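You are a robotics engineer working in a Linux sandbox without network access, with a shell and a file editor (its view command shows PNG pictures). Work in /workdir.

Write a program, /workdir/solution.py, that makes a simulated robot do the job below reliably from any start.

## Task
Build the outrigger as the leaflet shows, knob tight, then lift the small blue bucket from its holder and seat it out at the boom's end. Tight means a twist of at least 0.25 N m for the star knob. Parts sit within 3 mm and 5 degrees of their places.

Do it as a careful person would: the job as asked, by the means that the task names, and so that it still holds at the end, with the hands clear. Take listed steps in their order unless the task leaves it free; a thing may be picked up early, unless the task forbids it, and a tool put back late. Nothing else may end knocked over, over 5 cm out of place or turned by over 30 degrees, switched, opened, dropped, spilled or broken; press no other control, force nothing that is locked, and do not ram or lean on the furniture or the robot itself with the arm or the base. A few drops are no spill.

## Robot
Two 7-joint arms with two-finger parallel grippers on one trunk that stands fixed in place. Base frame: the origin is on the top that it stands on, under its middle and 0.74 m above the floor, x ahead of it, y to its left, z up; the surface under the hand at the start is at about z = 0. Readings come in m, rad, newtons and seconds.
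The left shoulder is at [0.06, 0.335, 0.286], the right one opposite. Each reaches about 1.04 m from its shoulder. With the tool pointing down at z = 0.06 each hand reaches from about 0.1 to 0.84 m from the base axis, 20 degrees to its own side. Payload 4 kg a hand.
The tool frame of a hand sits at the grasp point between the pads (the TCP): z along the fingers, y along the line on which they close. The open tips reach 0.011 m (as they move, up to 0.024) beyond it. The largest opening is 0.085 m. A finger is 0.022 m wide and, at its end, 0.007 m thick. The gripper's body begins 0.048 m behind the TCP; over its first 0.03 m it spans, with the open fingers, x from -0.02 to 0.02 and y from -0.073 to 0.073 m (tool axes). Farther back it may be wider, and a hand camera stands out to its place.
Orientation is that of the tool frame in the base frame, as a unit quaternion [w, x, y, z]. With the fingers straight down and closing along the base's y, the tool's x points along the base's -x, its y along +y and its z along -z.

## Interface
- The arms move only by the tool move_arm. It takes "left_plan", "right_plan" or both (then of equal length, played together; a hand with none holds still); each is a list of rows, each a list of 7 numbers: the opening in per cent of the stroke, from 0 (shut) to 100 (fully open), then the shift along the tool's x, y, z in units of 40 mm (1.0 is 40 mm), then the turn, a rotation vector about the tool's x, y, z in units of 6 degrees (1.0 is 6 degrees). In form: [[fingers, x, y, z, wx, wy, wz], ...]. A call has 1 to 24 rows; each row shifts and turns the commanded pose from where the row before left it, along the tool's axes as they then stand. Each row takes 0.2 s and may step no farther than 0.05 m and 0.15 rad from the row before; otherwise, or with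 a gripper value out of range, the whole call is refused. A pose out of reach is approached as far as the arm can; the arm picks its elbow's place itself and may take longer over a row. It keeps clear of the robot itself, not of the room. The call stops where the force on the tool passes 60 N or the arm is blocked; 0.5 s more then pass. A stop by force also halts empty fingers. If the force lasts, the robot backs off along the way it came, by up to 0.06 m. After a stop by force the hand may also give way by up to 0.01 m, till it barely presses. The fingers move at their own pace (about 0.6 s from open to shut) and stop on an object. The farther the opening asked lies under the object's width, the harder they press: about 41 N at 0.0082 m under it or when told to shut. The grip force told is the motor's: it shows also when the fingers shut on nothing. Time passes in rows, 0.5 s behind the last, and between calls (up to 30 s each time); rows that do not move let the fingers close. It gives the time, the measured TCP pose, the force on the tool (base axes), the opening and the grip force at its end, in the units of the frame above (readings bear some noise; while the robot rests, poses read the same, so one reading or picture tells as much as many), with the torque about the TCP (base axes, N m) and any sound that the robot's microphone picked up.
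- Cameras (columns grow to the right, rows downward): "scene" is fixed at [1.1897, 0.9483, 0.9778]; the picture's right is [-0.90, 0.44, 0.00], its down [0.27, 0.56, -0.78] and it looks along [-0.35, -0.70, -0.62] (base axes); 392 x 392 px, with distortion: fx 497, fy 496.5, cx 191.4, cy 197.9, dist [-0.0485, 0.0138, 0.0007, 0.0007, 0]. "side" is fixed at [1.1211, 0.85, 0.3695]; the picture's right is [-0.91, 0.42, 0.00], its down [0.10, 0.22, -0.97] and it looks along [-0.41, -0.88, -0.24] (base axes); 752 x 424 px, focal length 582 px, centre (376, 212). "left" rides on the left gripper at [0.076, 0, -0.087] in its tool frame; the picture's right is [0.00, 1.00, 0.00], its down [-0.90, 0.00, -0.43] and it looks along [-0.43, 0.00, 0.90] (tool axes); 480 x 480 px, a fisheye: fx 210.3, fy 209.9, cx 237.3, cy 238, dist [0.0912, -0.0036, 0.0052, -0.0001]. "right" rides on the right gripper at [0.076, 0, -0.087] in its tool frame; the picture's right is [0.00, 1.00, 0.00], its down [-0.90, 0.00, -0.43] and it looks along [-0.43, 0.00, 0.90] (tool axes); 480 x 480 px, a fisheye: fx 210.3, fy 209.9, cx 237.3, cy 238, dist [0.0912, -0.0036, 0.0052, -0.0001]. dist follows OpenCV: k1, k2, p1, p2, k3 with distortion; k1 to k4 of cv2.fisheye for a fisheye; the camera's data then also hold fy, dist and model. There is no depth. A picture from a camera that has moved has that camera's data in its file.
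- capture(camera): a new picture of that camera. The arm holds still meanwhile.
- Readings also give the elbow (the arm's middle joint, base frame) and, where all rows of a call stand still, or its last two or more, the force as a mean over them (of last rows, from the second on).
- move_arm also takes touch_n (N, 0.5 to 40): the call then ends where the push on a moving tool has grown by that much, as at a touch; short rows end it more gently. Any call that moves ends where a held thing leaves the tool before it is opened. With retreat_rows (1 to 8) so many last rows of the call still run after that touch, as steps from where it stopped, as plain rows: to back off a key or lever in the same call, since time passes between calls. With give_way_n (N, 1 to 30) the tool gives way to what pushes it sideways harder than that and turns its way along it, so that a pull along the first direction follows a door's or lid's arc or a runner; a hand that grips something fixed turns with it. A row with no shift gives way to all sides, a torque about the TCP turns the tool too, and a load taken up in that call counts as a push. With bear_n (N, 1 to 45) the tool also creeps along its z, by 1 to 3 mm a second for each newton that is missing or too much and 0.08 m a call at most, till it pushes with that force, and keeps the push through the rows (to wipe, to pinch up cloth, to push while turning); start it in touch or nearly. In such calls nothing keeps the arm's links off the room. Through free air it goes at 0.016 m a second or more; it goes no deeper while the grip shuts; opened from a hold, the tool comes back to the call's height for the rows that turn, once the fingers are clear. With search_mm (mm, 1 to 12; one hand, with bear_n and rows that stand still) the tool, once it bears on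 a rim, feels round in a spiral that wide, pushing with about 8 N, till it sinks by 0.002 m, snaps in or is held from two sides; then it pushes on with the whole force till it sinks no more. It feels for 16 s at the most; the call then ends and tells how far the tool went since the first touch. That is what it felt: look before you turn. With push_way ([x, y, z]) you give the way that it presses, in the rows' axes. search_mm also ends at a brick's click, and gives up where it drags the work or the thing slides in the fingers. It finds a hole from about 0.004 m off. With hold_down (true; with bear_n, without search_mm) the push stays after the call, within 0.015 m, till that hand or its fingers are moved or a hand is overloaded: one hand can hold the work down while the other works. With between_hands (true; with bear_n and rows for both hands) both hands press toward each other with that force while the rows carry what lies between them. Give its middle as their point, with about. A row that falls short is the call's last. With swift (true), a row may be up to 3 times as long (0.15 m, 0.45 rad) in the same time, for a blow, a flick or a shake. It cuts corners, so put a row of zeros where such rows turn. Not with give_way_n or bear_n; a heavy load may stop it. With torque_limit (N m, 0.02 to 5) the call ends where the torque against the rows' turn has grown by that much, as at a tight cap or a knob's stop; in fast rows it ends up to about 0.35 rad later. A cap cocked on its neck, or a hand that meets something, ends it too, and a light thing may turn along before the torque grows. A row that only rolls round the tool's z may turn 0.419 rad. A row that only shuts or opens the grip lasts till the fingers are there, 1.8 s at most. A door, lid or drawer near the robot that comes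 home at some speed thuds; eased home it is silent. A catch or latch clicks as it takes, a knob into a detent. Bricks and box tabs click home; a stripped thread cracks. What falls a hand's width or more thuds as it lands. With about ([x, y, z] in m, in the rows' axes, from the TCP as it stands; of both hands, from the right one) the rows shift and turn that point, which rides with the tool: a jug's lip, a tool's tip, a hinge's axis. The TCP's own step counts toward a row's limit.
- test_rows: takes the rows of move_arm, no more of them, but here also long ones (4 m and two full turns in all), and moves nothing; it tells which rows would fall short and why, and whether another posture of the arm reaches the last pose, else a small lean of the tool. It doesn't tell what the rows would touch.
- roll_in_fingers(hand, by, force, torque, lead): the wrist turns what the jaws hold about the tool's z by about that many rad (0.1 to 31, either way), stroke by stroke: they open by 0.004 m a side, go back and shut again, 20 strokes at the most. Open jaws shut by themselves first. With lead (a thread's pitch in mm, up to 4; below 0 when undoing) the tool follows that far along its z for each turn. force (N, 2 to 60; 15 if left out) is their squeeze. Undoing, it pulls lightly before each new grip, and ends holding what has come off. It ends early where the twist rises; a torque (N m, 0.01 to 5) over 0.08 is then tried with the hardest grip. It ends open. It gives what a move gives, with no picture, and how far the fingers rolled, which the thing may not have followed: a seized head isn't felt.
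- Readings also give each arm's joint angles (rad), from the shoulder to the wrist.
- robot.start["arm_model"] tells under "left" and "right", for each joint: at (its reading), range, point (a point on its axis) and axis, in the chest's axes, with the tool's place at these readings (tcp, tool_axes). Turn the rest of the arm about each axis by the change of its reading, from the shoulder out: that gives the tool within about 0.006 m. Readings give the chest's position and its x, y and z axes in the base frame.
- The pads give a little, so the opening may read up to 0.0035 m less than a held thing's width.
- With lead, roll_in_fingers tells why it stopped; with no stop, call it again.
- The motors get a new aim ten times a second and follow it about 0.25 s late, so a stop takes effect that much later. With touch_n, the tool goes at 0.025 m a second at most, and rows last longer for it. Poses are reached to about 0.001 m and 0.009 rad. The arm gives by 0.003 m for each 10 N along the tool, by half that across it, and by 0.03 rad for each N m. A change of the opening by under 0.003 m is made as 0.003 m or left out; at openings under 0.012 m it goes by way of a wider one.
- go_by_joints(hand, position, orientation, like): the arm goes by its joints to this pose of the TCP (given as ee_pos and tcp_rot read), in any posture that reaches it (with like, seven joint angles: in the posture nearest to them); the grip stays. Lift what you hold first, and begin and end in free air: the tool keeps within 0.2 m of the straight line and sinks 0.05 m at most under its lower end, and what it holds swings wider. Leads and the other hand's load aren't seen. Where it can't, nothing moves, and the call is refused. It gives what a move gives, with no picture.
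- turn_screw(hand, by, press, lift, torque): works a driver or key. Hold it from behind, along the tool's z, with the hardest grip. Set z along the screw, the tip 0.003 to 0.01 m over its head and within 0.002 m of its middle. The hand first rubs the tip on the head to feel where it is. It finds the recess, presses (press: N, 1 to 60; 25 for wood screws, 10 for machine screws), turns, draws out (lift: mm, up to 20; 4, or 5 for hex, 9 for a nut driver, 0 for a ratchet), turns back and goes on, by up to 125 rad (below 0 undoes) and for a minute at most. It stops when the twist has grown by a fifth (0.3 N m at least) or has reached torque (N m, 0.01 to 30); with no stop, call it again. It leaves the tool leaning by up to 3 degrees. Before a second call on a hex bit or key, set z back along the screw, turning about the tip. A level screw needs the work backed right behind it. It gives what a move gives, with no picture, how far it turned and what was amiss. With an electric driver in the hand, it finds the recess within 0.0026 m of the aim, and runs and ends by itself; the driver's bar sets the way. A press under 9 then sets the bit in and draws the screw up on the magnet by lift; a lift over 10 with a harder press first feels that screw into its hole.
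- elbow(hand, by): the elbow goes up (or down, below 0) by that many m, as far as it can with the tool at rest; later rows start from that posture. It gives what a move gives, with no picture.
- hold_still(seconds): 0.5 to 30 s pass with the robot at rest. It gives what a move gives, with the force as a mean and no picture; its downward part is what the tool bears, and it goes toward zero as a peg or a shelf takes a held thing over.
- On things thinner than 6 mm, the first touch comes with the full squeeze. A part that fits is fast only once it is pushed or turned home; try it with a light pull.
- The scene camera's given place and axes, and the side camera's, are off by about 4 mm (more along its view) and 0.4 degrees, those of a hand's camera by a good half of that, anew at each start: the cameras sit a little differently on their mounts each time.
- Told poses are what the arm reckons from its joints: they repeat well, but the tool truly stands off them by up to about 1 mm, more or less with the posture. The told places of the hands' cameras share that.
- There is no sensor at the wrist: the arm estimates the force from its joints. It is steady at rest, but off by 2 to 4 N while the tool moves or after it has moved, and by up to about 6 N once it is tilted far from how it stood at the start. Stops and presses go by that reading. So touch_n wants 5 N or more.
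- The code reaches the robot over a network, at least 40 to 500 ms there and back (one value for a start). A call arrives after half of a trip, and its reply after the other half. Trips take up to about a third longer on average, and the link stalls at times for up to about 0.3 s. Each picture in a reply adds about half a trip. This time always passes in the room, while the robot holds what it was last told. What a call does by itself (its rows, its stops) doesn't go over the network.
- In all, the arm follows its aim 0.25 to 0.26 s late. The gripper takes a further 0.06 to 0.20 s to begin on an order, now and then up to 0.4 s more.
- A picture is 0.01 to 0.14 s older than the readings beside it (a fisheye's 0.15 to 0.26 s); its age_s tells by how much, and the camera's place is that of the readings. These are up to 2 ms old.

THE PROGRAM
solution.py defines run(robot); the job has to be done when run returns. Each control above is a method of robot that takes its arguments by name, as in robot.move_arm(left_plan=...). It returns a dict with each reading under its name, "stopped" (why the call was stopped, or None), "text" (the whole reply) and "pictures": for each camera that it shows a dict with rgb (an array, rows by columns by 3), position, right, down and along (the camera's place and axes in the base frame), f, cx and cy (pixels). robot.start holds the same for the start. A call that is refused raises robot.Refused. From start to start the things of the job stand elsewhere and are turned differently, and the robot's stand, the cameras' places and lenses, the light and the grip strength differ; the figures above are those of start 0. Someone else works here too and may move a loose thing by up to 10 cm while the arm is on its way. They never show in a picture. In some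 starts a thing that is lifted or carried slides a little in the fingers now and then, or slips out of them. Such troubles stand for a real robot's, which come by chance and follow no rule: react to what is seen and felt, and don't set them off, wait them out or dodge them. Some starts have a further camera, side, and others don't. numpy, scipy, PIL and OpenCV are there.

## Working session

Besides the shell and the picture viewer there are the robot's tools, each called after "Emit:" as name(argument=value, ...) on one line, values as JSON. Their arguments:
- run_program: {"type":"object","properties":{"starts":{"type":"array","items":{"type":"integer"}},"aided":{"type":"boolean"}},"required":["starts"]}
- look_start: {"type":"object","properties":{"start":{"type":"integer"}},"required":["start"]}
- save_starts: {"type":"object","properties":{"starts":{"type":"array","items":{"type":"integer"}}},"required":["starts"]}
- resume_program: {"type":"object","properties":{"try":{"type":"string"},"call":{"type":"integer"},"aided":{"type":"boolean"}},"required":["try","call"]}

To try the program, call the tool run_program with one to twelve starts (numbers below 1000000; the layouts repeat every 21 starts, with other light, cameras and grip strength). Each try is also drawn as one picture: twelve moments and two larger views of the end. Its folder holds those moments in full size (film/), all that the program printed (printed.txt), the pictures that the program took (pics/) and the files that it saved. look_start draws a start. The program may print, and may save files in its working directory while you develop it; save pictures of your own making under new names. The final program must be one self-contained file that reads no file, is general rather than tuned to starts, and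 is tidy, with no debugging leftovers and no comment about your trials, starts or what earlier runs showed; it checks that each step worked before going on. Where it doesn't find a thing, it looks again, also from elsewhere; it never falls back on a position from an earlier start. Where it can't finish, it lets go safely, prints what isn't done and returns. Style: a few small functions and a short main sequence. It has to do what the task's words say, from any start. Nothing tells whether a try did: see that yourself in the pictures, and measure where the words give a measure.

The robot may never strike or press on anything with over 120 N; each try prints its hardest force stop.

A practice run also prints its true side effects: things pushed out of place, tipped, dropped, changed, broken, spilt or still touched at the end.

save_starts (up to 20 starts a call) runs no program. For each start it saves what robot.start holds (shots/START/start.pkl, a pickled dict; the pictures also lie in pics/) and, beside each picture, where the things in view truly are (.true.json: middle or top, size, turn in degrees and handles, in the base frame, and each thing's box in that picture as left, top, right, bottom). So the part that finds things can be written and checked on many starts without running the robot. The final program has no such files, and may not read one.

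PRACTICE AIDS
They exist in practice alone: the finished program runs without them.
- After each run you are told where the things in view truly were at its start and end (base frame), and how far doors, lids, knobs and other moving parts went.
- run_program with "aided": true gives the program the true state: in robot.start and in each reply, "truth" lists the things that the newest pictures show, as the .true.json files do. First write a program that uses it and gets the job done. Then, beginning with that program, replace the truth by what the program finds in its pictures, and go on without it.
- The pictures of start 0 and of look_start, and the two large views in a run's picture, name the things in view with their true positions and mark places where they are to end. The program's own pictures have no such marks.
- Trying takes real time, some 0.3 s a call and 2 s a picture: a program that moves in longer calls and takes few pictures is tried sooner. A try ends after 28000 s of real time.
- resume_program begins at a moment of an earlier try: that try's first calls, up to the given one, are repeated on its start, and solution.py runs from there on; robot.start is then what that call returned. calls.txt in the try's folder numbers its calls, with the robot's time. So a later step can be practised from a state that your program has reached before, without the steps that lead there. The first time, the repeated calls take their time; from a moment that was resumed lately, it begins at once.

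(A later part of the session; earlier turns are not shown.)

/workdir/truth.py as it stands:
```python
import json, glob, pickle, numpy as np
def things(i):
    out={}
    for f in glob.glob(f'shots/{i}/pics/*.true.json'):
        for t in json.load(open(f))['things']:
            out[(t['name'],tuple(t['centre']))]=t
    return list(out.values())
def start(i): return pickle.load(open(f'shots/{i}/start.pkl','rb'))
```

```bash
cd /workdir && cat wrap.py chaos.py stub.py stub_chaos.py brief.sh build.py dev.py ed.py; cat t48.py t49.py t42.py t37.py all21.sh t21.py
```

```text
# development wrapper: logs calls and fits
import dev, os, time, pickle, traceback, numpy as np
from dev import *
N=[0]; B=[None]; T0=time.time()
def log(*a):
    with open('log.txt','a') as f: print(*a,file=f)
def rel(T):
    b=B[0]
    return P(inv(b.plate.pose)@T).round(1) if b is not None and hasattr(b,'plate') else P(T).round(1)
class Spy:
    def __init__(s,r): s.r=r; s.start=r.start; s.Refused=r.Refused; s.last=r.start; s.all={}
    def __getattr__(s,k):
        f=getattr(s.r,k)
        def g(**kw):
            N[0]+=1; rep=f(**kw); s.last=rep if 't' in rep else s.last
            side=kw.get('hand') or kw.get('camera') or ('left' if 'left_plan' in kw else 'right')
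            short={a:(len(v) if a.endswith('plan') else np.round(v,2).tolist() if isinstance(v,(list,float)) else v) for a,v in kw.items()}
            if side in('left','right') and side+'_ee_pos' in rep and k!='capture':
                log(f"  #{N[0]} t{rep['t']:.0f} {k} {short} p{np.array(rep[side+'_ee_pos'])*1000} F{np.array(rep[side+'_force'])} w{rep[side+'_gripper_width']*1000:.1f}"+(f" q{np.array(rep[side+'_joint angles']).round(1)}" if k in('go_by_joints','elbow') or rep['stopped'] and 'touch_n' not in kw and 'bear_n' not in kw else ''),(rep['stopped'] or '').replace('the force on the tool changed by as much as was asked','TOUCH').split('; the commanded')[0],[l for l in rep['text'].split('\n') if not l.startswith(('left_','right_','chest','t:','stopped','left joints','right joints'))] or '')
            if 'truth' in rep and rep['truth']:
                s.truth=rep['truth']
                for name in {t['name'] for t in s.truth}:
                    ts=[t for t in s.truth if t['name']==name]
                    if name!='guide sleeve' or len(ts)==4:
                        for j,t in enumerate(ts): s.all[name,j]=t
            return rep
        return g
def trace(owner,name,fmt):
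    f=getattr(owner,name)
    def g(*a,**k):
        t=time.time()
        try: r=f(*a,**k)
        except Trouble as e:
            log(f'{name} TROUBLE {e}'); raise
        try: s=fmt(r,*a,**k)
        except Exception as e: s='fmt '+repr(e)
        if s: log(name,s,f'[{time.time()-t:.1f}s]')
        return r
    setattr(owner,name,g)
_init=Bench.__init__
def init(s,r): B[0]=s; _init(s,r)
Bench.__init__=init
K=[0]; QUIET=[False]; SPY=[None]
TN={'riser':('riser block',.016),'boom':('boom',.0125),'cross':('carrier cross',.024),'bucket':('small bucket',.068),'sleeve':('guide sleeve',.029),'knob':('star knob',.009)}
def terr(thing,axes=None):
    tr=getattr(SPY[0],'truth',None)
    if not tr or thing.name not in TN: return ''
    n,h=TN[thing.name]; c=apply(thing.pose,np.array([0,0,h])); ts=[np.array(t['centre']) for t in tr if t['name']==n]
    if not ts: return ''
    e=c-min(ts,key=lambda t:length(t-c))
    return f' ERR {((e if axes is None else e@axes[:3,:3])*1000).round(1)}'

_refit=Thing.refit
def refit(s,views,*a,**k):
    before=s.pose; share=_refit(s,views,*a,**k)
    if len(views)==1:
        K[0]+=1; log(f'refit[{K[0]}] {s.name} share {share:.2f} moved {mm(difference(before,s.pose)).round(1)} at {rel(s.pose)}'+terr(s,B[0].plate.pose if hasattr(B[0],'plate') else None))
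        cv2.imwrite(f'fit{K[0]:02d}_{s.name}.jpg',draw(views[0],[(s.shape,s.pose)],2))
        pickle.dump((views[0].picture,views[0].pose,views[0].clear>0,s.name,before,s.pose),open(f'fit{K[0]:02d}.pkl','wb'))
    return share
Thing.refit=refit
_mh=dev.measure_hold
def mh(bench,arm):
    before=arm.held; v=_mh(bench,arm); K[0]+=1
    log(f'hold[{K[0]}] {arm.load.name} moved {mm(difference(before,arm.held)).round(1)} w {arm.width*1000:.1f}'+terr(arm.load,B[0].plate.pose))
    cv2.imwrite(f'fit{K[0]:02d}_hold_{arm.load.name}.jpg',draw(v,[(arm.load.shape,arm.load.pose)],2))
    pickle.dump((v.picture,v.pose,arm.tool,arm.width,arm.load.name,before,arm.held),open(f'hold{K[0]:02d}.pkl','wb'))
    return v
dev.measure_hold=mh
trace(Bench,'find_plate',lambda r,b:str(P(b.plate.pose)))
trace(Bench,'survey',lambda r,b,*a:f'{len(b.views)} views; plate {P(b.plate.pose)}; '+'; '.join(f'{t.name}{"*"*t.seated} {rel(t.pose)[[0,1,2,5]].round().astype(int).tolist()}{"L"*int(t.lies())}{"T"*int(t.tumbled)}' for t in b.things))
_so=Bench.sort_out; SN=[0]
def so(b,views):
    SN[0]+=1; pickle.dump((b.plate.pose,[(t.name,t.pose,t.seated) for t in b.things],[(v.picture,v.pose,v.clear>0) for v in views]),open(f'survey{SN[0]:02d}.pkl','wb'))
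    return _so(b,views)
Bench.sort_out=so
def planfmt(p,*a,**k):
    return 'none' if not p else f'{p.thing.name} {p.arm.side} cost {p.cost:.1f} pick {p.arm.posture(p.pick)} place {p.arm.posture(p.place)}'
trace(dev,'plan_step',planfmt)
trace(dev,'set_aside',lambda r,b,t,*a:f'{t.name} {r}')
trace(dev,'fit_part',lambda r,b,s:f'=== {s.name} DONE {rel(r.pose)}')
trace(dev,'settle',lambda r,*a:f'{r and r.side}')
trace(dev,'tighten',lambda r,*a:'=== DONE')
_fallen=dev.fallen
def desc(t): T=t.pose; return f"{rel(frame(*t.middle()))[:3].round()} tilt {np.degrees(np.arccos(T[2,2].clip(-1,1))):.0f} slopes {np.degrees(np.arcsin(T[2,:2].clip(-1,1))).round()} {'T' if t.tumbled else 'up'}"
def fallen(views,name,centre,known):
    share,t=_fallen(views,name,centre,known); K[0]+=1
    tr=[x for x in getattr(SPY[0],'all',{}).values() if x['name']==TN[name][0]]; tr=sorted(tr,key=lambda x:length(x['centre']-t.middle()))[:1]
    log(f'fallen[{K[0]}] {name} {len(views)} views share {share:.2f} {desc(t)}'+(f" TRUE tilt {tr[0].get('tilt',0)} err {((apply(t.pose,np.array([0,0,TN[name][1]]))-tr[0]['centre'])*1000).round()}" if tr else ''))
    cv2.imwrite(f'fit{K[0]:02d}_fallen_{name}.jpg',np.hstack([draw(v,[(t.shape,t.pose)],1) for v in views]))
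    pickle.dump(([(v.picture,v.pose,v.clear>0) for v in views],name,centre,[(k.name,k.pose) for k in known],t.pose,tr),open(f'fallen{K[0]:02d}.pkl','wb'))
    return share,t
dev.fallen=fallen
trace(dev,'hand_over',lambda r,b,g,t:f'=== {g.thing.name} {g.arm.posture(g.place)} {t.arm.posture(t.pick)}')
trace(dev,'plan_handover',lambda p,*a:planfmt(p) if not p else planfmt(p)+' THEN '+planfmt(p.then))
def go(robot,fn=None):
    spy=SPY[0]=Spy(robot)
    try: (fn or dev.run)(spy)
    except Exception: log(traceback.format_exc()); print(traceback.format_exc()[-600:])
    log(f'END calls {N[0]} t {spy.last["t"]:.0f} wall {time.time()-T0:.0f}')
# dev harness: opens the fingers somewhere on the way, to see how dropped parts come to rest
import wrap, dev, os, pickle, numpy as np
from dev import *
from wrap import log
PARTS=['riser','boom','knob','cross','sleeve','bucket']
def go(robot,collect=True,most=4,stop=True):
    S=int(os.getcwd().split('start')[-1]); target=PARTS[S//21%6]; rng=np.random.default_rng(S); n=[0]; armed=[False]
    _carry=dev.carry
    def carry(bench,plan,entry,base=None):
        armed[0]=bool(base) and plan.thing.name==target and n[0]<most
        try: return _carry(bench,plan,entry,base)
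        finally: armed[0]=False
    dev.carry=carry
    _play=Arm.play
    def play(arm,poses,**how):
        if armed[0] and arm.load and len(poses)>6 and not how:
            armed[0]=False; n[0]+=1; k=int(len(poses)*rng.uniform(.45,1))
            seq=poses[:k+4]; seq=seq+[seq[-1]]*3; ops=[0]*k+[arm.wide]*(len(seq)-k)
            for a in range(0,len(seq),24) if len(seq)<=24 else (0,len(seq)-12):
                b=len(seq) if a or len(seq)<=24 else len(seq)-12
                for c in range(a,b,24):
                    part=seq[c:min(c+24,b)]
                    rows=[[o,*(difference(p,q)/ROW).tolist()] for o,p,q in zip(ops[c:],[arm.aim,*part],part)]
                    arm.read(arm.robot.move_arm(**{arm.side+'_plan':rows}))
            log(f'DROP {n[0]} {target} at row {k}/{len(poses)} from {wrap.rel(poses[min(k,len(poses)-1)]@arm.held)}')
            pending[0]=True
            raise Trouble('dropped on purpose')
        return _play(arm,poses,**how)
    Arm.play=play
    pending=[False]
    _survey=Bench.survey
    def survey(b,*a,**k):
        _survey(b,*a,**k)
        if pending[0]:
            pending[0]=False; tn=wrap.TN[target][0]
            tr=[t for t in wrap.SPY[0].all.values() if t['name']==tn]
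            log('TRUE',[(wrap.rel(frame(*t['centre']))[:3].tolist(),t.get('foot_top_z'),t.get('yaw')) for t in tr], 'FOUND',len(b.named(target)))
            if collect and len(b.named(target))<COUNTS[target] or collect and target!='sleeve' and abs(tr[0]['centre'][2]-wrap.TN[target][1])>.002:
                V=[]
                for t in tr[:1]:
                    for T in turns(3): V+=b.look_over(np.array([*t['centre'][:2],max(t['centre'][2],.05)+.19])+apply(T,np.array([.09,0,0])))
                pickle.dump((b.plate.pose,[(t.name,t.pose,t.seated) for t in b.things],[(v.picture,v.pose,v.clear>0) for v in b.views],[(v.picture,v.pose,v.clear>0) for v in V],target,list(wrap.SPY[0].all.values())),open(f'drop{n[0]}.pkl','wb'))
                if len(b.named(target))<COUNTS[target]: raise robot.Refused('collected')
    Bench.survey=survey
    if stop: dev.STEPS_ALL=list(STEPS)
    if stop and PARTS.index(target)>2: dev.tighten=lambda b,k:None if False else _tighten(b,k)
    _do=dev.do_step
    def do_step(b,step):
        if stop and PARTS.index(step.name)>PARTS.index(target): raise robot.Refused('enough')
        return _do(b,step)
    dev.do_step=do_step
    wrap.go(robot)
_tighten=dev.tighten
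import sys; sys.path.insert(0,'/workdir')
import wrap
def run(robot): wrap.go(robot)
import sys; sys.path.insert(0,'/workdir')
import chaos
def run(robot): chaos.go(robot,collect=False,most=2,stop=True)
#!/bin/bash
# brief.sh RUN : one block per start
for d in $(ls -d runs/$1_start* | sort -V); do echo "== $d: $(grep -c search_mm $d/log.txt) searches; $(grep -c go_by_joints $d/log.txt) flips; $(tail -1 $d/log.txt)"; grep -E "TROUBLE|Error|DROP|^fallen|^hand_over|DONE" $d/log.txt | cut -c1-160; done
import glob
parts=[open(f).read().strip('\n') for f in sorted(glob.glob('/workdir/src/[a-z]_*.py'))]
open('/workdir/solution.py','w').write('\n\n\n'.join(parts)+'\n')
import pickle, sys, time, glob, os, collections
for f in sorted(glob.glob('/workdir/src/[a-z]_*.py')): exec(compile(open(f).read(), f, 'exec'))
np.set_printoptions(precision=2,suppress=True,linewidth=200)
sys.path.insert(0,'/workdir')
from mont import mont
def draw(view, items, scale=3, crop=None, gamma=0.8):
    im=(255*(view.picture['rgb'][...,::-1]/255.)**gamma).astype(np.uint8)
    im=im.copy(); edge=cv2.morphologyEx((view.clear>0).astype(np.uint8),cv2.MORPH_GRADIENT,np.ones((2,2)))>0
    im[edge]=(im[edge]*0.5+[100,0,100]).astype(np.uint8)
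    im=cv2.resize(im,None,fx=scale,fy=scale,interpolation=cv2.INTER_CUBIC)
    for shape,pose in items:
        if isinstance(shape,str): shape=SHAPES[shape]
        pts=shape.outline(apply(inv(pose),view.pose[:3,3]))[0].mean(1) if shape.edges else shape.skin
        for p in view.pixels(apply(pose,pts)):
            cv2.circle(im,tuple(np.round(((p+.5)*scale-.5)*8).clip(-1e5,1e5).astype(int).tolist()),8 if scale>1 else 2,(0,255,0),-1,cv2.LINE_AA,3)
    if crop: im=im[crop[1]*scale:crop[3]*scale,crop[0]*scale:crop[2]*scale]
    return im
def mm(d): return np.r_[d[:3]*1000,np.degrees(d[3:])]
def P(T): return mm(difference(np.eye(4),T))
def load(f):
    d=pickle.load(open(f,'rb')); v=View(d['pic'],d['tool']@d['mount']).behind([apply(d['tool'],p) for p in gripper_pieces(d['width'])]); v.d=d; return v
def sub(f,a,b):
    f='/workdir/src/'+f; s=open(f).read(); assert s.count(a)==1,(f,s.count(a),a); open(f,'w').write(s.replace(a,b))
from t42 import *
HC={'riser':.016,'boom':.0125,'cross':.024,'bucket':.068,'sleeve':.029,'knob':.009}
def desc(t): T=t.pose; return f"c{(apply(T,np.array([0,0,HC[t.name]]))*1000).round()} tilt {np.degrees(np.arccos(T[2,2].clip(-1,1))):.0f} slopes {np.degrees(np.arcsin(T[2,:2].clip(-1,1))).round()} {'T' if t.tumbled else 'up'}"
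if __name__=='__main__':
  for f in sorted(glob.glob(sys.argv[1])):
    pl,th,S,C,target,t=drop(f); t0=time.time()
    K=[Thing(n,p) for n,p,s in th if n!=target]
    C=C if sys.argv[2]=='C' else sorted(S,key=lambda v:length(v.pose[:3,3]-t[0]['centre']))[:3]
    s,x=fallen(C,target,np.array(t[0]['centre'])+(.06,-.08,0),K)
    print(f[9:],'true',np.array(t[0]['centre'])*1000,t[0]['tilt'],f'{time.time()-t0:.1f}s {s:.2f}',desc(x))
# planner stress: one part fallen over somewhere on the bare table near its way
from t21 import *
import t21
LAST=[None]
_pd=dev.put_down
def pd(b,plan,*a):
    LAST[0]=plan.arm.load; _pd(b,plan,*a)
dev.put_down=pd
def inspect(b,name,c,views=()):
    t=Thing(name,LAST[0].pose); t.tumbled=t.pose[2,2]<.99; return [t]
Bench.inspect=inspect
_ho=dev.hand_over
def ho(b,g,t):
    out.append(f"HAND {g.arm.posture(g.place).round(2)[[0,1,2,3,4,5]].tolist()} {t.arm.posture(t.pick).round(2).tolist()} at {g.place[:3,3].round(2)} place t{np.degrees(np.arccos(-t.place[2,2])):.0f}".replace('.0,',','))
    _ho(b,g,t)
dev.hand_over=ho
ATT={'riser':[(0,90)],'boom':[(-2.6,180),(0,90)],'knob':[(0,180),(90,0)],'cross':[(0,180)],'bucket':[(84,0)]}
CASES=[(n,a) for n in ATT for a in ATT[n]]
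def case(seed):
    rng=np.random.default_rng(seed); i=seed%21; name,(pitch,roll)=CASES[(seed//21+seed)%len(CASES)]
    t0=time.time(); out.clear(); b=bench_for(i); k=[s.name for s in STEPS].index(name)
    for st in STEPS[:k]:
        p=b.named(st.name,False)[0]; p.pose=seat_of(b,st); p.seated=True
    t=b.named(name)[0]; home=t.pose[:3,3].copy(); seat=seat_of(b,STEPS[k])[:3,3]
    for _ in range(999):
        t.pose=frame(yaw=rng.uniform(0,360),pitch=pitch,roll=roll); sk=apply(t.pose,t.shape.skin)
        c=home+rng.uniform(0,1)*(seat-home)+rng.normal(0,.05,3); t.pose=frame(c[0],c[1],-sk[:,2].min())@t.pose; t.tumbled=True
        if b.obstacles(t).distances(apply(t.pose,t.shape.skin)*(1,1,0)+(0,0,.002)).min()>.004 and b.obstacles(t).distances(apply(t.pose,t.shape.skin)).min()>.004: break
    out.append(f'{name} {pitch},{roll} at {P(inv(b.plate.pose)@t.pose)[:2].round()}'); ok=True
    try: fit_part(b,STEPS[k])
    except Trouble as e: out.append('FAIL '+str(e)); ok=False
    print('ok ' if ok else 'BAD',seed,' | '.join(out),f'({time.time()-t0:.0f}s)',flush=True)
if __name__=='__main__':
    for s in (range(int(sys.argv[1]),int(sys.argv[2])) if len(sys.argv)==3 else map(int,sys.argv[2:])): case(s)
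from sv import *
class R: pass
def drop(f):
    pl,th,S,C,target,tr=pickle.load(open(f,'rb'))
    def mk(p,T,c):
        v=View(p,T); v.clear=np.float32(c); return v
    t=[t for t in tr if NAME.get(t['name'])==target]
    return pl,th,[mk(*x) for x in S],[mk(*x) for x in C],target,t
def crop(v,c,half=.12,size=300,items=()):
    im=draw(v,items,3); p=v.pixels(np.array(c)[None])[0]*3; r=int(min(3*210*half/length(v.pose[:3,3]-c),500))
    im=cv2.copyMakeBorder(im,1500,1500,1500,1500,0); x,y=(p+1500).astype(int).clip(r,len(im)-r)
    return cv2.resize(im[y-r:y+r,x-r:x+r],(size,size),interpolation=cv2.INTER_AREA)
HALF={'riser':.12,'boom':.17,'knob':.05,'cross':.12,'sleeve':.06,'bucket':.14}
if __name__=='__main__':
    ims=[]
    for f in sorted(glob.glob(sys.argv[1])):
        pl,th,S,C,target,t=drop(f); print(f,len(S),len(C),t[0]['centre'],t[0]['tilt'],t[0]['yaw'])
        im=crop(C[0],t[0]['centre'],HALF[target],320); cv2.putText(im,f[14:-4],(3,15),0,.5,(0,255,255),1); ims.append(im)
    while len(ims)%4: ims.append(ims[0]*0)
    cv2.imwrite('v/a.png',np.vstack([np.hstack(ims[k:k+4]) for k in range(0,len(ims),4)]))
from sv import *
import dev
class R: pass
def saved(d,n=1):
    i=int(d.split('start')[1]); pl,th,S=pickle.load(open(f'{d}/survey{n:02d}.pkl','rb')); V=[]
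    for p,T,c in S: v=View(p,T); v.clear=np.float32(c); V.append(v)
    r=R(); r.start=start(i%21); b=Bench(r); b.things=[]
    for name,pose,seated in th:
        t=Thing(name,pose); t.seated=seated; b.things.append(t)
    b.plate=b.things[0]; b.fixtures.append(Thing("limits", pl, LIMITS))
    return b,V
if __name__=='__main__':
    b,V=saved(sys.argv[1]); name=sys.argv[2]
    c=apply(b.plate.pose, np.array([0.12, 0, 0]))
    for pose,score in itertools.islice(likely_places(V,name,c,.62),20):
        t,share=recognise(V,name,pose,b.things); print(P(inv(b.plate.pose)@pose)[[0,1,5]].round(),'->',P(inv(b.plate.pose)@t.pose)[[0,1,5]].round(),f'{score:.2f} {share:.2f} {score*share:.2f}',taken(pose[:3,3],b.things+b.fixtures))
    tr=[t for t in true_things(int(sys.argv[1].split('start')[1])%21) if t.name==name]
    cv2.imwrite('v/a.png',np.hstack([cv2.resize(draw(v,[(name,t.pose) for t in tr],1),(320,320),interpolation=cv2.INTER_AREA) for v in V]))
(python3 t21.py 0 1 2 3 4 5 6 7 8 9 10 > v/o1.txt 2>&1 &  python3 t21.py 11 12 13 14 15 16 17 18 19 20 > v/o2.txt 2>&1; wait); cat v/o1.txt v/o2.txt
# the whole program's motions on true layouts, with no robot and no pictures
from sv import *
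import dev
class R:
    class Refused(Exception): pass
out=[]; rows=[0]
def fplay(s,poses,**how):
    for p in poses:
        if not s.reaches(p) and length(s.links(p)[2]-s.shoulder)>0.733: out.append('UNREACH')
    tw=s.posture_now()[3]
    for p in poses: t=s.posture(p)[3]; tw=t+360*round((tw-t)/360)
    rows[0]+=len(poses)+5
    s.tool=s.aim=poses[-1]; s.stopped=''; s.joints=[s.winding*np.radians(s.posture(s.tool)[0]),.4,0,0,0,0,s.winding*np.radians(tw)]; s.elbow=s.links(s.tool)[1]
    s.width=s.opening*STROKE/100
    if s.opening==0: s.width=s.span
    if s.load: s.load.pose=s.tool@s.held
CUR=[None]
_route=dev.route
def route(arm,*a,**k):
    t=time.time(); p=_route(arm,*a,**k)
    if arm.load and len(a)>3 and a[3] is not None:
        d=min(length((q@arm.held)[:2,3]-a[3]) for q in p)
        if d<.115: out.append(f'OVER{d:.3f}')
    if time.time()-t>1.5: out.append(f'slow{time.time()-t:.0f}')
    return p
dev.route=route
Arm.play=fplay; Arm.mirrored=lambda s:False; Arm.raise_elbow=lambda s:None
class V:
    def behind(s,h): return s
Arm.look=lambda s,p=None:V(); Thing.refit=lambda s,*a,**k:1.0
dev.measure_hold=lambda b,a:V(); dev.twist_up=lambda *a:True; dev.camera_mount=lambda p:CAMERA_MOUNT
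dev.evidence=lambda v,p,c:np.ones(len(p))
_carry=dev.carry
def carry(bench,plan,entry,base=None):
    a=plan.arm; tilt=np.degrees(np.arccos(min(1,-plan.pick[2,2]))); CUR[0]=plan.thing
    out.append(f"{plan.thing.name[:4]}{'' if base else '>TABLE'}:{a.side[0]} c{plan.cost:.1f}"+(f" t{tilt:.0f}" if tilt>9 else '')+(f" r{abs(np.degrees(np.arcsin(plan.pick[2,1]))):.0f}" if abs(plan.pick[2,1])>.01 and plan.thing.name!='bucket' else ''))
    _carry(bench,plan,entry,base)
dev.carry=carry
_settle=dev.settle
def settle(b,t):
    _pm=dev.plan_move; L=[]
    def pm(*a,**k):
        p=_pm(*a,**k); L.append(p); return p
    dev.plan_move=pm; r=_settle(b,t); dev.plan_move=_pm; p=L[-1]
    out.append('NOSETTLE' if not p else f"settle:{p.arm.side[0]} c{p.cost:.1f} t{np.degrees(np.arccos(min(1,-p.pick[2,2]))):.0f} r{abs(np.degrees(np.arcsin(p.pick[2,1]))):.0f}")
    return r
dev.settle=settle
def bench_for(i,things=None):
    r=R(); r.start=start(i); b=Bench(r); b.plate=Thing('plate',PL[i%21]); b.plate.seated=True
    b.fixtures.append(Thing("limits", b.plate.pose, LIMITS))
    b.things=[b.plate]
    n=sum(len(b.look_over(apply(b.plate.pose,np.array(s)))) for s in STATIONS[0])
    if n<5: out.append(f'views {n}')
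    b.things=[b.plate]+(things or true_things(i))
    if not b.named('holder'): b.things.append(Thing('holder',raised(b.named('bucket')[0].pose,-.014)))
    return b
def whole(i,things=None):
    t0=time.time(); out.clear(); rows[0]=0; b=bench_for(i,things); ok=True
    try:
        for st in STEPS:
            p=fit_part(b,st)
            if st.name=='knob': tighten(b,p)
    except Trouble as e: out.append('FAIL '+str(e)); ok=False
    return ok,f"{i} "+' | '.join(out)+f' ({time.time()-t0:.0f}s, {rows[0]} rows)',b
if __name__=='__main__':
    for i in map(int,sys.argv[1:]): print(whole(i)[1],flush=True)
```

```bash
cd /workdir && ls runs | tail -8; for s in 172 166 137; do echo == $s; grep -E "^fallen|DROP|^survey|TRUE|TROUBLE" runs/031_start$s/log.txt | cut -c1-220; done
```

```text
030_start172
030_start187
031_start130
031_start137
031_start145
031_start147
031_start166
031_start172
== 172
survey 5 views; plate [511.69 -80.63  -0.03   0.    -0.   135.04]; plate* [0, 0, 0, 0]; leaflet [68, 276, 0, -7]; bucket [-248, 51, 14, -1]; holder [-248, 51, 0, -1]; strip [379, -174, 0, 0]; cross [424, 70, 0, -103]; kn
fit_part TROUBLE the boom is not where it was
fallen[8] boom 3 views share 0.47 [-207. -174.  245.] tilt 92 slopes [ 64. -26.] T TRUE tilt 0 err [134. -99. 232.]
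fallen[9] boom 3 views share 0.19 [ -54. -219.  243.] tilt 71 slopes [-66.  14.] T TRUE tilt 0 err [ 60.  42. 232.]
fallen[10] boom 3 views share 0.83 [-212. -184.  246.] tilt 88 slopes [68. 22.] T TRUE tilt 0 err [138. -84. 234.]
fallen[11] boom 3 views share 0.35 [ -90. -206.  290.] tilt 86 slopes [-75.  15.] T TRUE tilt 0 err [ 76.   8. 278.]
fallen[12] boom 3 views share 0.68 [-202. -179.  234.] tilt 75 slopes [-66. -19.] T TRUE tilt 0 err [130. -80. 222.]
fallen[13] boom 3 views share 0.33 [ -63. -262.   17.] tilt 90 slopes [ -0. -90.] T TRUE tilt 0 err [88. 66.  4.]
fallen[14] boom 3 views share 1.05 [ -47. -145.    6.] tilt 0 slopes [-0.  0.] up TRUE tilt 0 err [-2.  0. -1.]
fallen[15] boom 3 views share 0.57 [-134. -266.   17.] tilt 90 slopes [-0. 90.] T TRUE tilt 0 err [150.  29.   4.]
survey 5 views; plate [511.69 -80.63  -0.03   0.    -0.   135.04]; plate* [0, 0, 0, 0]; riser* [0, 0, 12, -180]; leaflet [66, 276, 0, -8]; bucket [-248, 52, 14, 0]; holder [-248, 52, 0, 0]; strip [379, -174, 0, 0]; cross
fit_part TROUBLE there is no way to bring the boom to its seat
fallen[17] boom 3 views share 1.03 [ -46. -146.    6.] tilt 0 slopes [-0.  0.] up TRUE tilt 0 err [-2.  1. -0.]
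fallen[18] boom 3 views share 0.76 [-194. -237.  117.] tilt 77 slopes [-6. 75.] T TRUE tilt 0 err [172. -34. 106.]
survey 5 views; plate [511.69 -80.63  -0.03   0.    -0.   135.04]; plate* [0, 0, 0, 0]; riser* [0, 0, 12, -180]; leaflet [66, 274, 0, -7]; bucket [-248, 52, 14, 0]; holder [-248, 52, 0, 0]; strip [379, -174, 0, 0]; cross
fit_part TROUBLE there is no way to bring the boom to its seat
fallen[20] boom 3 views share 1.04 [ -46. -145.    6.] tilt 0 slopes [0. 0.] up TRUE tilt 0 err [-2.  0. -0.]
fallen[21] boom 3 views share 0.67 [-128. -231.  177.] tilt 93 slopes [-74. -16.] T TRUE tilt 0 err [112.   7. 164.]
survey 5 views; plate [511.69 -80.63  -0.03   0.    -0.   135.04]; plate* [0, 0, 0, 0]; riser* [0, 0, 12, -180]; leaflet [66, 276, 0, -8]; bucket [-248, 52, 14, 0]; holder [-248, 52, 0, 0]; strip [379, -174, 0, 0]; cross
fit_part TROUBLE there is no way to bring the boom to its seat
fallen[23] boom 3 views share 1.04 [ -46. -145.    6.] tilt 0 slopes [-0.  0.] up TRUE tilt 0 err [-2.  1. -0.]
fallen[24] boom 3 views share 0.35 [-104. -251.  175.] tilt 81 slopes [-79.  -6.] T TRUE tilt 0 err [113.  41. 163.]
fallen[25] boom 3 views share 1.04 [ -46. -145.    6.] tilt 0 slopes [-0.  0.] up TRUE tilt 0 err [-2.  1. -0.]
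fallen[26] boom 3 views share 0.44 [-135. -249.  198.] tilt 65 slopes [-57.  20.] T TRUE tilt 0 err [136.   5. 188.]
fallen[27] boom 3 views share 1.04 [ -46. -145.    6.] tilt 0 slopes [-0.  0.] up TRUE tilt 0 err [-2.  1. -0.]
fallen[28] boom 3 views share 0.71 [-157. -248.  200.] tilt 58 slopes [-34.  40.] T TRUE tilt 0 err [148. -11. 191.]
survey 5 views; plate [511.69 -80.63  -0.03   0.    -0.   135.04]; plate* [0, 0, 0, 0]; riser* [0, 0, 12, -180]; leaflet [67, 276, 0, -8]; bucket [-248, 52, 14, -1]; holder [-248, 52, 0, -1]; strip [380, -174, 0, 0]; cro
fit_part TROUBLE there is no way to bring the boom to its seat
fallen[30] boom 3 views share 1.04 [ -46. -146.    6.] tilt 0 slopes [-0.  0.] up TRUE tilt 0 err [-2.  1. -0.]
fallen[31] boom 3 views share 0.52 [-121. -231.  177.] tilt 94 slopes [74. 16.] T TRUE tilt 0 err [107.  13. 163.]
fallen[32] boom 3 views share 1.04 [ -46. -146.    6.] tilt 0 slopes [-0.  0.] up TRUE tilt 0 err [-2.  1. -0.]
fallen[33] boom 3 views share 0.31 [-143. -324.  155.] tilt 90 slopes [-90.   0.] T TRUE tilt 0 err [197.  54. 142.]
fallen[34] boom 3 views share 1.04 [ -46. -146.    6.] tilt 0 slopes [-0.  0.] up TRUE tilt 0 err [-2.  1. -0.]
fallen[35] boom 3 views share 0.61 [-136. -244.  216.] tilt 34 slopes [34. -3.] T TRUE tilt 0 err [134.   4. 208.]
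survey 5 views; plate [511.69 -80.63  -0.03   0.    -0.   135.04]; plate* [0, 0, 0, 0]; riser* [0, 0, 12, -180]; leaflet [67, 276, 0, -8]; bucket [-248, 51, 14, -1]; holder [-248, 51, 0, -1]; strip [380, -174, 0, 0]; cro
fit_part TROUBLE there is no way to bring the boom to its seat
== 166
survey 5 views; plate [441.58 -80.58  -0.04  -0.    -0.   134.95]; plate* [0, 0, 0, 0]; leaflet [77, 235, 0, 7]; bucket [-283, 93, 14, -21]; holder [-283, 93, 0, -21]; strip [379, -173, 0, 0]; cross [330, -18, 0, -67]; k
DROP 1 boom at row 11/14 from [ 68.2 -14.1 114.3  -0.   -0.    0.1]
fit_part TROUBLE dropped on purpose
fallen[9] boom 3 views share 1.00 [ 74. -89.  15.] tilt 176 slopes [3. 1.] T TRUE tilt 176 err [-1.  0. -1.]
fallen[10] boom 3 views share 1.00 [ 74. -89.  15.] tilt 176 slopes [ 3. -1.] T TRUE tilt 176 err [-1. -0. -0.]
survey 5 views; plate [441.58 -80.58  -0.04  -0.    -0.   134.95]; plate* [0, 0, 0, 0]; riser* [0, 0, 12, 0]; leaflet [78, 236, 0, 7]; bucket [-283, 93, 14, -21]; holder [-283, 93, 0, -21]; strip [379, -173, 0, 0]; cross
TRUE [([73.7, -89.7, 9.0], [-0.013, 0.032], 133.0)] FOUND 1
fallen[15] boom 3 views share 0.68 [-264. -230.  187.] tilt 51 slopes [ 47. -16.] T TRUE tilt 0 err [161.  18. 178.]
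fit_part TROUBLE there is no way to bring the boom to its seat
fallen[17] boom 3 views share 0.61 [-205. -217.  145.] tilt 85 slopes [-66. -24.] T TRUE tilt 0 err [104.  60. 133.]
fallen[18] boom 3 views share 0.24 [-142. -244.  163.] tilt 81 slopes [79. -7.] T TRUE tilt 0 err [ 87. 123. 151.]
fallen[19] boom 3 views share 0.25 [-166. -197.  155.] tilt 90 slopes [-90.   0.] T TRUE tilt 0 err [ 61.  72. 142.]
fallen[20] boom 3 views share 0.69 [-206. -222.  150.] tilt 92 slopes [ 68. -22.] T TRUE tilt 0 err [117.  52. 137.]
fallen[21] boom 3 views share 0.25 [ -97. -249.  186.] tilt 93 slopes [86. -3.] T TRUE tilt 0 err [ 49. 150. 172.]
fallen[22] boom 3 views share 0.75 [-222. -193.  221.] tilt 88 slopes [68. 22.] T TRUE tilt 0 err [ 99.  30. 208.]
fallen[23] boom 3 views share 0.20 [-134. -242.  217.] tilt 86 slopes [-84.   4.] T TRUE tilt 0 err [ 81. 120. 204.]
fallen[24] boom 3 views share 0.43 [-118. -206.  145.] tilt 67 slopes [58. 21.] T TRUE tilt 0 err [ 43. 112. 135.]
fallen[25] boom 3 views share 0.56 [ -24. -258.  152.] tilt 86 slopes [-85.   2.] T TRUE tilt 0 err [ 14. 217. 139.]
survey 5 views; plate [441.58 -80.58  -0.04  -0.    -0.   134.95]; plate* [0, 0, 0, 0]; riser* [0, 0, 12, 0]; leaflet [78, 234, 0, 7]; bucket [-283, 93, 14, -21]; holder [-283, 93, 0, -21]; strip [379, -173, 0, 0]; cross
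fit_part TROUBLE there is no way to bring the boom to its seat
fallen[28] boom 3 views share 0.23 [-165. -197.  155.] tilt 90 slopes [-90.   0.] T TRUE tilt 0 err [ 60.  73. 142.]
fallen[29] boom 3 views share 0.82 [-207. -191.  229.] tilt 88 slopes [-68. -22.] T TRUE tilt 0 err [ 87.  39. 216.]
fallen[30] boom 3 views share 0.10 [-155. -251.  155.] tilt 90 slopes [90.  0.] T TRUE tilt 0 err [ 93. 109. 142.]
fallen[31] boom 3 views share 0.83 [-220. -190.  232.] tilt 88 slopes [68. 22.] T TRUE tilt 0 err [ 95.  30. 219.]
fallen[32] boom 3 views share 0.46 [-108. -267.   17.] tilt 90 slopes [  0. -90.] T TRUE tilt 0 err [ 80. 163.   4.]
fallen[33] boom 3 views share 0.50 [-131. -200.  156.] tilt 66 slopes [50. 30.] T TRUE tilt 0 err [ 48.  99. 146.]
fallen[34] boom 3 views share 0.40 [ -33. -265.  181.] tilt 87 slopes [-81.   9.] T TRUE tilt 0 err [ 21. 204. 168.]
fallen[35] boom 3 views share 0.52 [ -89. -201.  154.] tilt 66 slopes [49. 31.] T TRUE tilt 0 err [ 19. 129. 144.]
fallen[36] boom 3 views share 0.38 [ -15. -260.  155.] tilt 90 slopes [-90.  -0.] T TRUE tilt 0 err [ -0. 215. 142.]
fallen[37] boom 3 views share 1.03 [-167. -101.    6.] tilt 0 slopes [-0. -0.] up TRUE tilt 0 err [-1. -0. -1.]
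fallen[38] boom 3 views share 1.05 [-167. -101.    6.] tilt 0 slopes [0. 0.] up TRUE tilt 0 err [-1. -0. -1.]
survey 5 views; plate [441.58 -80.58  -0.04  -0.    -0.   134.95]; plate* [0, 0, 0, 0]; riser* [0, 0, 12, 0]; leaflet [78, 234, 0, 7]; bucket [-283, 93, 14, -21]; holder [-283, 93, 0, -21]; strip [379, -173, 0, 0]; cross
DROP 2 boom at row 9/17 from [-46.7 -69.  114.5   0.1  -0.1  -8.4]
fit_part TROUBLE dropped on purpose
fallen[44] boom 3 views share 1.03 [-50. -69.   6.] tilt 0 slopes [ 0. -0.] up TRUE tilt 0 err [-1. -0. -0.]
fallen[45] boom 3 views share 1.05 [-50. -69.   6.] tilt 0 slopes [0. 0.] up TRUE tilt 0 err [-1. -0. -1.]
survey 5 views; plate [441.58 -80.58  -0.04  -0.    -0.   134.95]; plate* [0, 0, 0, 0]; riser* [0, 0, 12, 0]; leaflet [78, 235, 0, 7]; bucket [-283, 94, 14, -20]; holder [-283, 94, 0, -20]; strip [379, -174, 0, 0]; cross
TRUE [([-50.7, -70.0, 13.0], [0.0, 0.025], 126.0)] FOUND 1
== 137
survey 5 views; plate [512.94 -81.15  -0.07  -0.     0.   134.98]; plate* [0, 0, 0, 0]; leaflet [2, 282, 0, 5]; bucket [-264, 7, 14, 18]; holder [-264, 7, 0, 18]; strip [379, -173, 0, 0]; cross [437, 73, 0, -117]; knob [
DROP 1 riser at row 10/11 from [ -0.  -0. 104.   0.  -0.  -0.]
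fit_part TROUBLE dropped on purpose
fallen[4] riser 3 views share 0.66 [  37. -118.   22.] tilt 6 slopes [4. 5.] T TRUE tilt 173 err [-0. -1. -1.]
fallen[5] riser 3 views share 0.87 [  37. -119.   23.] tilt 7 slopes [3. 6.] T TRUE tilt 173 err [ 0. -0. -0.]
survey 5 views; plate [512.82 -81.19  -0.13  -0.     0.   134.79]; plate* [0, 0, 0, 0]; leaflet [1, 281, 0, 5]; bucket [-264, 7, 14, 18]; holder [-264, 7, 0, 18]; strip [380, -172, 0, 0]; cross [437, 74, 0, -117]; knob [
TRUE [([37.2, -118.9, 23.1], [0.0, 0.046], 160.0)] FOUND 1
fallen[9] riser 3 views share 0.94 [158.  97.  16.] tilt 0 slopes [0. 0.] up TRUE tilt 180 err [ 0. -1. -0.]
DROP 2 riser at row 8/14 from [ 70.7  52.2 109.4  -0.1  -0.   -6.7]
fit_part TROUBLE dropped on purpose
fallen[13] riser 3 views share 0.77 [ 82. 170.  18.] tilt 90 slopes [-0. 90.] T TRUE tilt 90 err [0. 0. 0.]
fallen[14] riser 3 views share 0.68 [103. 367. 179.] tilt 35 slopes [-35.  -1.] T TRUE tilt 90 err [-154. -124.  161.]
fallen[15] riser 3 views share 0.79 [ 82. 170.  18.] tilt 90 slopes [  0. -90.] T TRUE tilt 90 err [-0. -0. -0.]
fallen[16] riser 3 views share 0.71 [ 82. 170.  18.] tilt 90 slopes [ -0. -90.] T TRUE tilt 90 err [-0.  0.  0.]
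survey 11 views; plate [512.23 -80.36  -0.32  -0.01   0.   135.1 ]; plate* [0, 0, 0, 0]; leaflet [2, 280, 0, 5]; bucket [-264, 9, 14, 17]; holder [-264, 9, 0, 17]; strip [378, -175, 0, 0]; cross [436, 72, 0, -117]; knob 
TRUE [([82.0, 170.2, 18.3], [0.0, 0.036], 141.0)] FOUND 1
fit_part TROUBLE there is no way to bring the riser to its seat
fallen[18] riser 3 views share 0.81 [ 83. 170.  18.] tilt 90 slopes [  0. -90.] T TRUE tilt 90 err [0. 0. 0.]
fallen[19] riser 3 views share 0.69 [109. 342. 164.] tilt 57 slopes [-54. -14.] T TRUE tilt 90 err [-140. -102.  146.]
fallen[21] riser 3 views share 0.80 [ 82. 170.  18.] tilt 90 slopes [-0. 90.] T TRUE tilt 90 err [-0.  0.  0.]
fallen[22] riser 3 views share 0.71 [ 82. 170.  18.] tilt 90 slopes [ -0. -90.] T TRUE tilt 90 err [-0.  0.  0.]
survey 11 views; plate [512.04 -80.68  -0.46  -0.01   0.   135.03]; plate* [0, 0, 0, 0]; leaflet [2, 281, 0, 5]; bucket [-265, 8, 14, 18]; holder [-265, 8, 0, 18]; strip [378, -175, 0, 0]; cross [436, 72, 1, -117]; knob 
fit_part TROUBLE there is no way to bring the riser to its seat
fallen[25] riser 3 views share 0.73 [ 82. 171.  19.] tilt 90 slopes [ 0. 90.] T TRUE tilt 90 err [-0. -1.  0.]
fallen[26] riser 3 views share 0.59 [ 92. 314. 165.] tilt 99 slopes [76. 12.] T TRUE tilt 90 err [-109.  -95.  146.]
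fallen[27] riser 3 views share 0.79 [ 82. 170.  19.] tilt 90 slopes [-0. 90.] T TRUE tilt 90 err [-1.  0.  0.]
fallen[28] riser 3 views share 0.74 [ 82. 170.  19.] tilt 90 slopes [  0. -90.] T TRUE tilt 90 err [-0.  0.  0.]
survey 11 views; plate [511.62 -81.02  -0.56  -0.02   0.   135.  ]; plate* [0, 0, 0, 0]; leaflet [1, 281, 1, 5]; bucket [-264, 8, 14, 17]; holder [-264, 8, 0, 17]; strip [378, -175, 1, 0]; cross [436, 72, 1, -117]; knob 
fit_part TROUBLE there is no way to bring the riser to its seat
fallen[30] riser 3 views share 0.84 [ 83. 170.  19.] tilt 90 slopes [ -0. -90.] T TRUE tilt 90 err [0. 0. 0.]
fallen[31] riser 3 views share 0.47 [108. 357. 167.] tilt 65 slopes [-47. -33.] T TRUE tilt 90 err [-150. -114.  149.]
fallen[32] riser 3 views share 0.84 [ 83. 170.  19.] tilt 90 slopes [-0. 90.] T TRUE tilt 90 err [-0.  0.  0.]
fallen[33] riser 3 views share 0.80 [ 83. 170.  19.] tilt 90 slopes [  0. -90.] T TRUE tilt 90 err [-0.  0. -0.]
fallen[34] riser 3 views share 0.82 [ 82. 170.  19.] tilt 90 slopes [ 0. 90.] T TRUE tilt 90 err [-1. -0.  0.]
fallen[35] riser 3 views share 0.72 [ 82. 170.  19.] tilt 90 slopes [ 0. 90.] T TRUE tilt 90 err [0. 0. 0.]
survey 11 views; plate [511.97 -80.97  -0.72  -0.02   0.01 135.01]; plate* [0, 0, 0, 0]; leaflet [1, 281, 1, 5]; bucket [-264, 8, 15, 17]; holder [-264, 8, 1, 17]; strip [379, -175, 1, 0]; cross [436, 72, 1, -117]; knob 
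fit_part TROUBLE there is no way to bring the riser to its seat
```

```bash
cd /workdir && cat sv.py; ls runs/03*/fallen*.pkl | wc -l; ls runs/030*/drop*.pkl | wc -l
```

```text
from dev import *
from truth import *
PL=pickle.load(open('/workdir/plates.pkl','rb'))
def survey(i,run='018'):
    first,S=pickle.load(open(f'/workdir/runs/{run}_start{i}/survey.pkl','rb'))
    def mk(p,T,c):
        v=View(p,T); v.clear=np.float32(c); return v
    return [mk(*x) for x in first],[mk(*x) for x in S]
NAME={'riser block':'riser','boom':'boom','carrier cross':'cross','small bucket':'bucket','guide sleeve':'sleeve','star knob':'knob','outrigger leaflet':'leaflet','peg strip':'strip','small bucket holder':'holder'}
def true_things(i):
    out=[]
    for t in things(i):
        if t['name'] in NAME:
            n=NAME[t['name']]; T=frame(*t['centre'][:2],t['foot_top_z'][0],t['yaw'])
            if n=='sleeve' and t['centre'][2]<.02: T=T@frame(yaw=90)@LYING
            out.append(Thing(n,T))
    return out
89
13
```

```bash
cd /workdir && python3 -c "
import cv2,numpy as np,glob
fs=['runs/031_start172/fit08_fallen_boom.jpg','runs/031_start172/fit18_fallen_boom.jpg','runs/031_start137/fit14_fallen_riser.jpg']
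cv2.imwrite('v/a.png',np.vstack([cv2.resize(cv2.imread(f),None,fx=.8,fy=.8) for f in fs]))"
```

```text
(no output)
```

View /workdir/v/a.png

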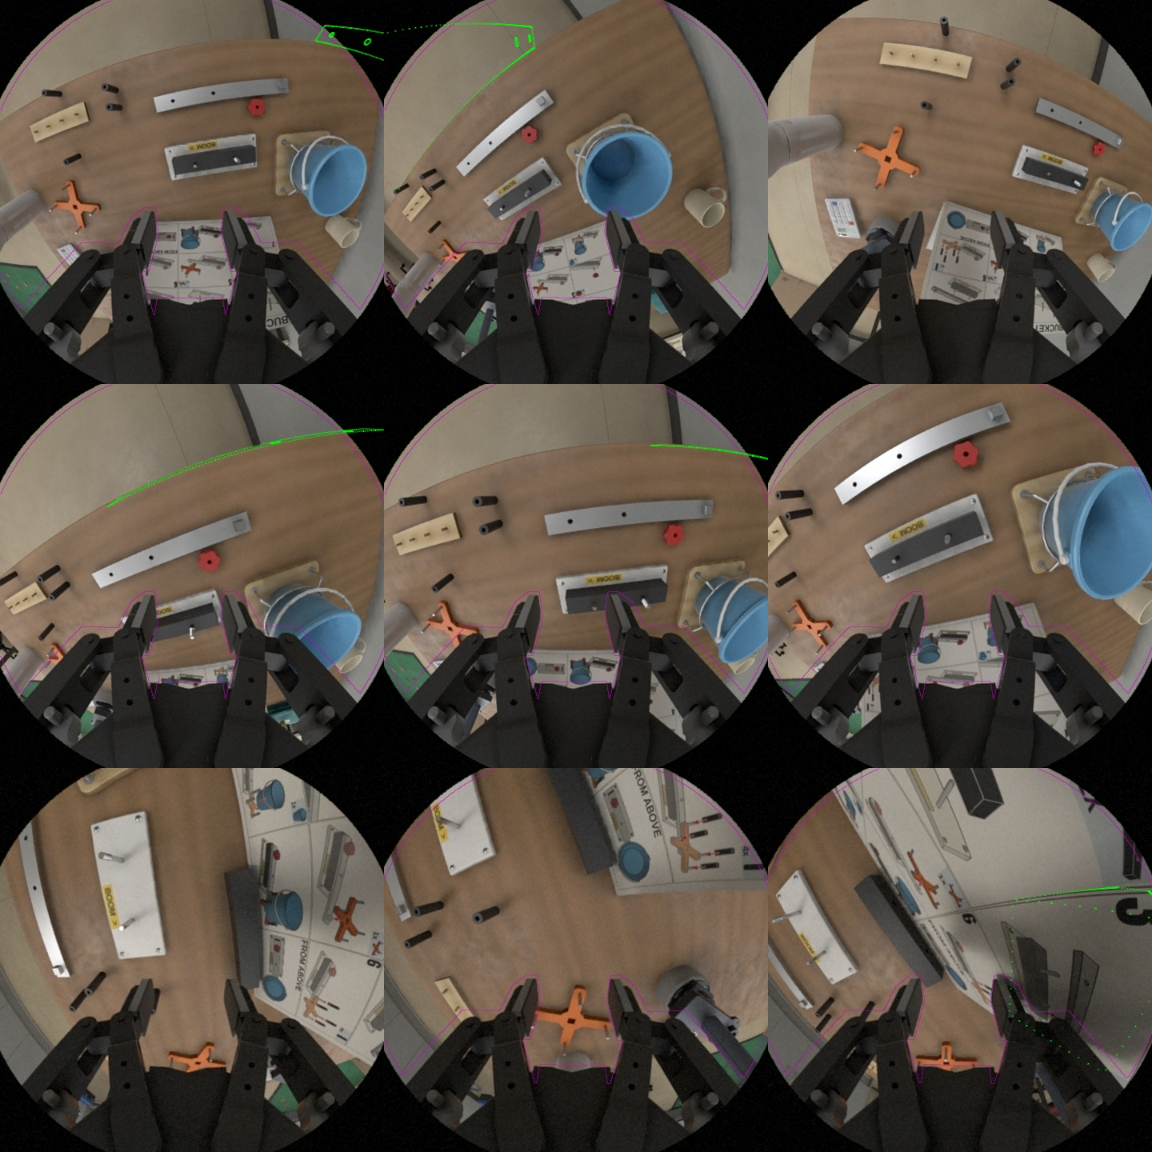

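```bash
cd /workdir && for d in runs/02[2-9]_start*; do [ -f $d/log.txt ] && grep -H -E "TROUBLE" $d/log.txt | grep -v purpose | cut -c1-150 | head -3; done | head -60; ls -d runs/02[2-9]_start* | wc -l
```

```text
runs/024_start0/log.txt:tighten TROUBLE the knob did not come tight
runs/025_start1/log.txt:fit_part TROUBLE stopped in row 4 (right hand): the held thing left the tool; the commanded pose is now the measured one
runs/025_start1/log.txt:fit_part TROUBLE stopped in row 4 (left hand): the held thing left the tool; the commanded pose is now the measured one
runs/025_start1/log.txt:fit_part TROUBLE the sleeve did not go onto its seat
runs/025_start3/log.txt:fit_part TROUBLE the right arm fell short
runs/025_start3/log.txt:fit_part TROUBLE the right arm fell short
runs/025_start3/log.txt:fit_part TROUBLE the right arm fell short
runs/025_start4/log.txt:fit_part TROUBLE the cross is not where it was
runs/025_start5/log.txt:fit_part TROUBLE the riser is not where it was
runs/025_start5/log.txt:fit_part TROUBLE the right arm is in the way
runs/025_start5/log.txt:fit_part TROUBLE the right arm is in the way
runs/025_start7/log.txt:fit_part TROUBLE the boom did not go onto its seat
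runs/025_start8/log.txt:fit_part TROUBLE stopped in row 7 (right hand): the held thing left the tool; the commanded pose is now the measured one
runs/025_start8/log.txt:fit_part TROUBLE the sleeve did not go onto its seat
runs/025_start8/log.txt:fit_part TROUBLE the sleeve did not go onto its seat
runs/026_start2/log.txt:fit_part TROUBLE there is no way to bring the sleeve to its seat
runs/026_start2/log.txt:fit_part TROUBLE there is no way to bring the sleeve to its seat
runs/026_start2/log.txt:fit_part TROUBLE there is no way to bring the sleeve to its seat
runs/026_start3/log.txt:fit_part TROUBLE the sleeve is not where it was
runs/026_start6/log.txt:fit_part TROUBLE the held thing left the tool
runs/026_start6/log.txt:fit_part TROUBLE no knob was found
runs/026_start6/log.txt:fit_part TROUBLE no knob was found
runs/028_start10/log.txt:fit_part TROUBLE the knob is not where it was
runs/028_start10/log.txt:set_aside TROUBLE the sleeve did not go onto its seat
runs/028_start10/log.txt:fit_part TROUBLE the sleeve did not go onto its seat
runs/028_start12/log.txt:fit_part TROUBLE there is no way to bring the sleeve to its seat
runs/028_start14/log.txt:fit_part TROUBLE the held thing left the tool
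runs/029_start10/log.txt:fit_part TROUBLE the knob is not where it was
runs/029_start15/log.txt:fit_part TROUBLE the held thing left the tool
runs/029_start15/log.txt:fit_part TROUBLE no riser was found
runs/029_start15/log.txt:fit_part TROUBLE no riser was found
runs/029_start16/log.txt:set_aside TROUBLE the held thing left the tool
runs/029_start16/log.txt:fit_part TROUBLE the held thing left the tool
runs/029_start17/log.txt:fit_part TROUBLE the held thing left the tool
runs/029_start17/log.txt:fit_part TROUBLE no riser was found
runs/029_start17/log.txt:fit_part TROUBLE no riser was found
runs/029_start18/log.txt:fit_part TROUBLE the boom did not go onto its seat
29
```

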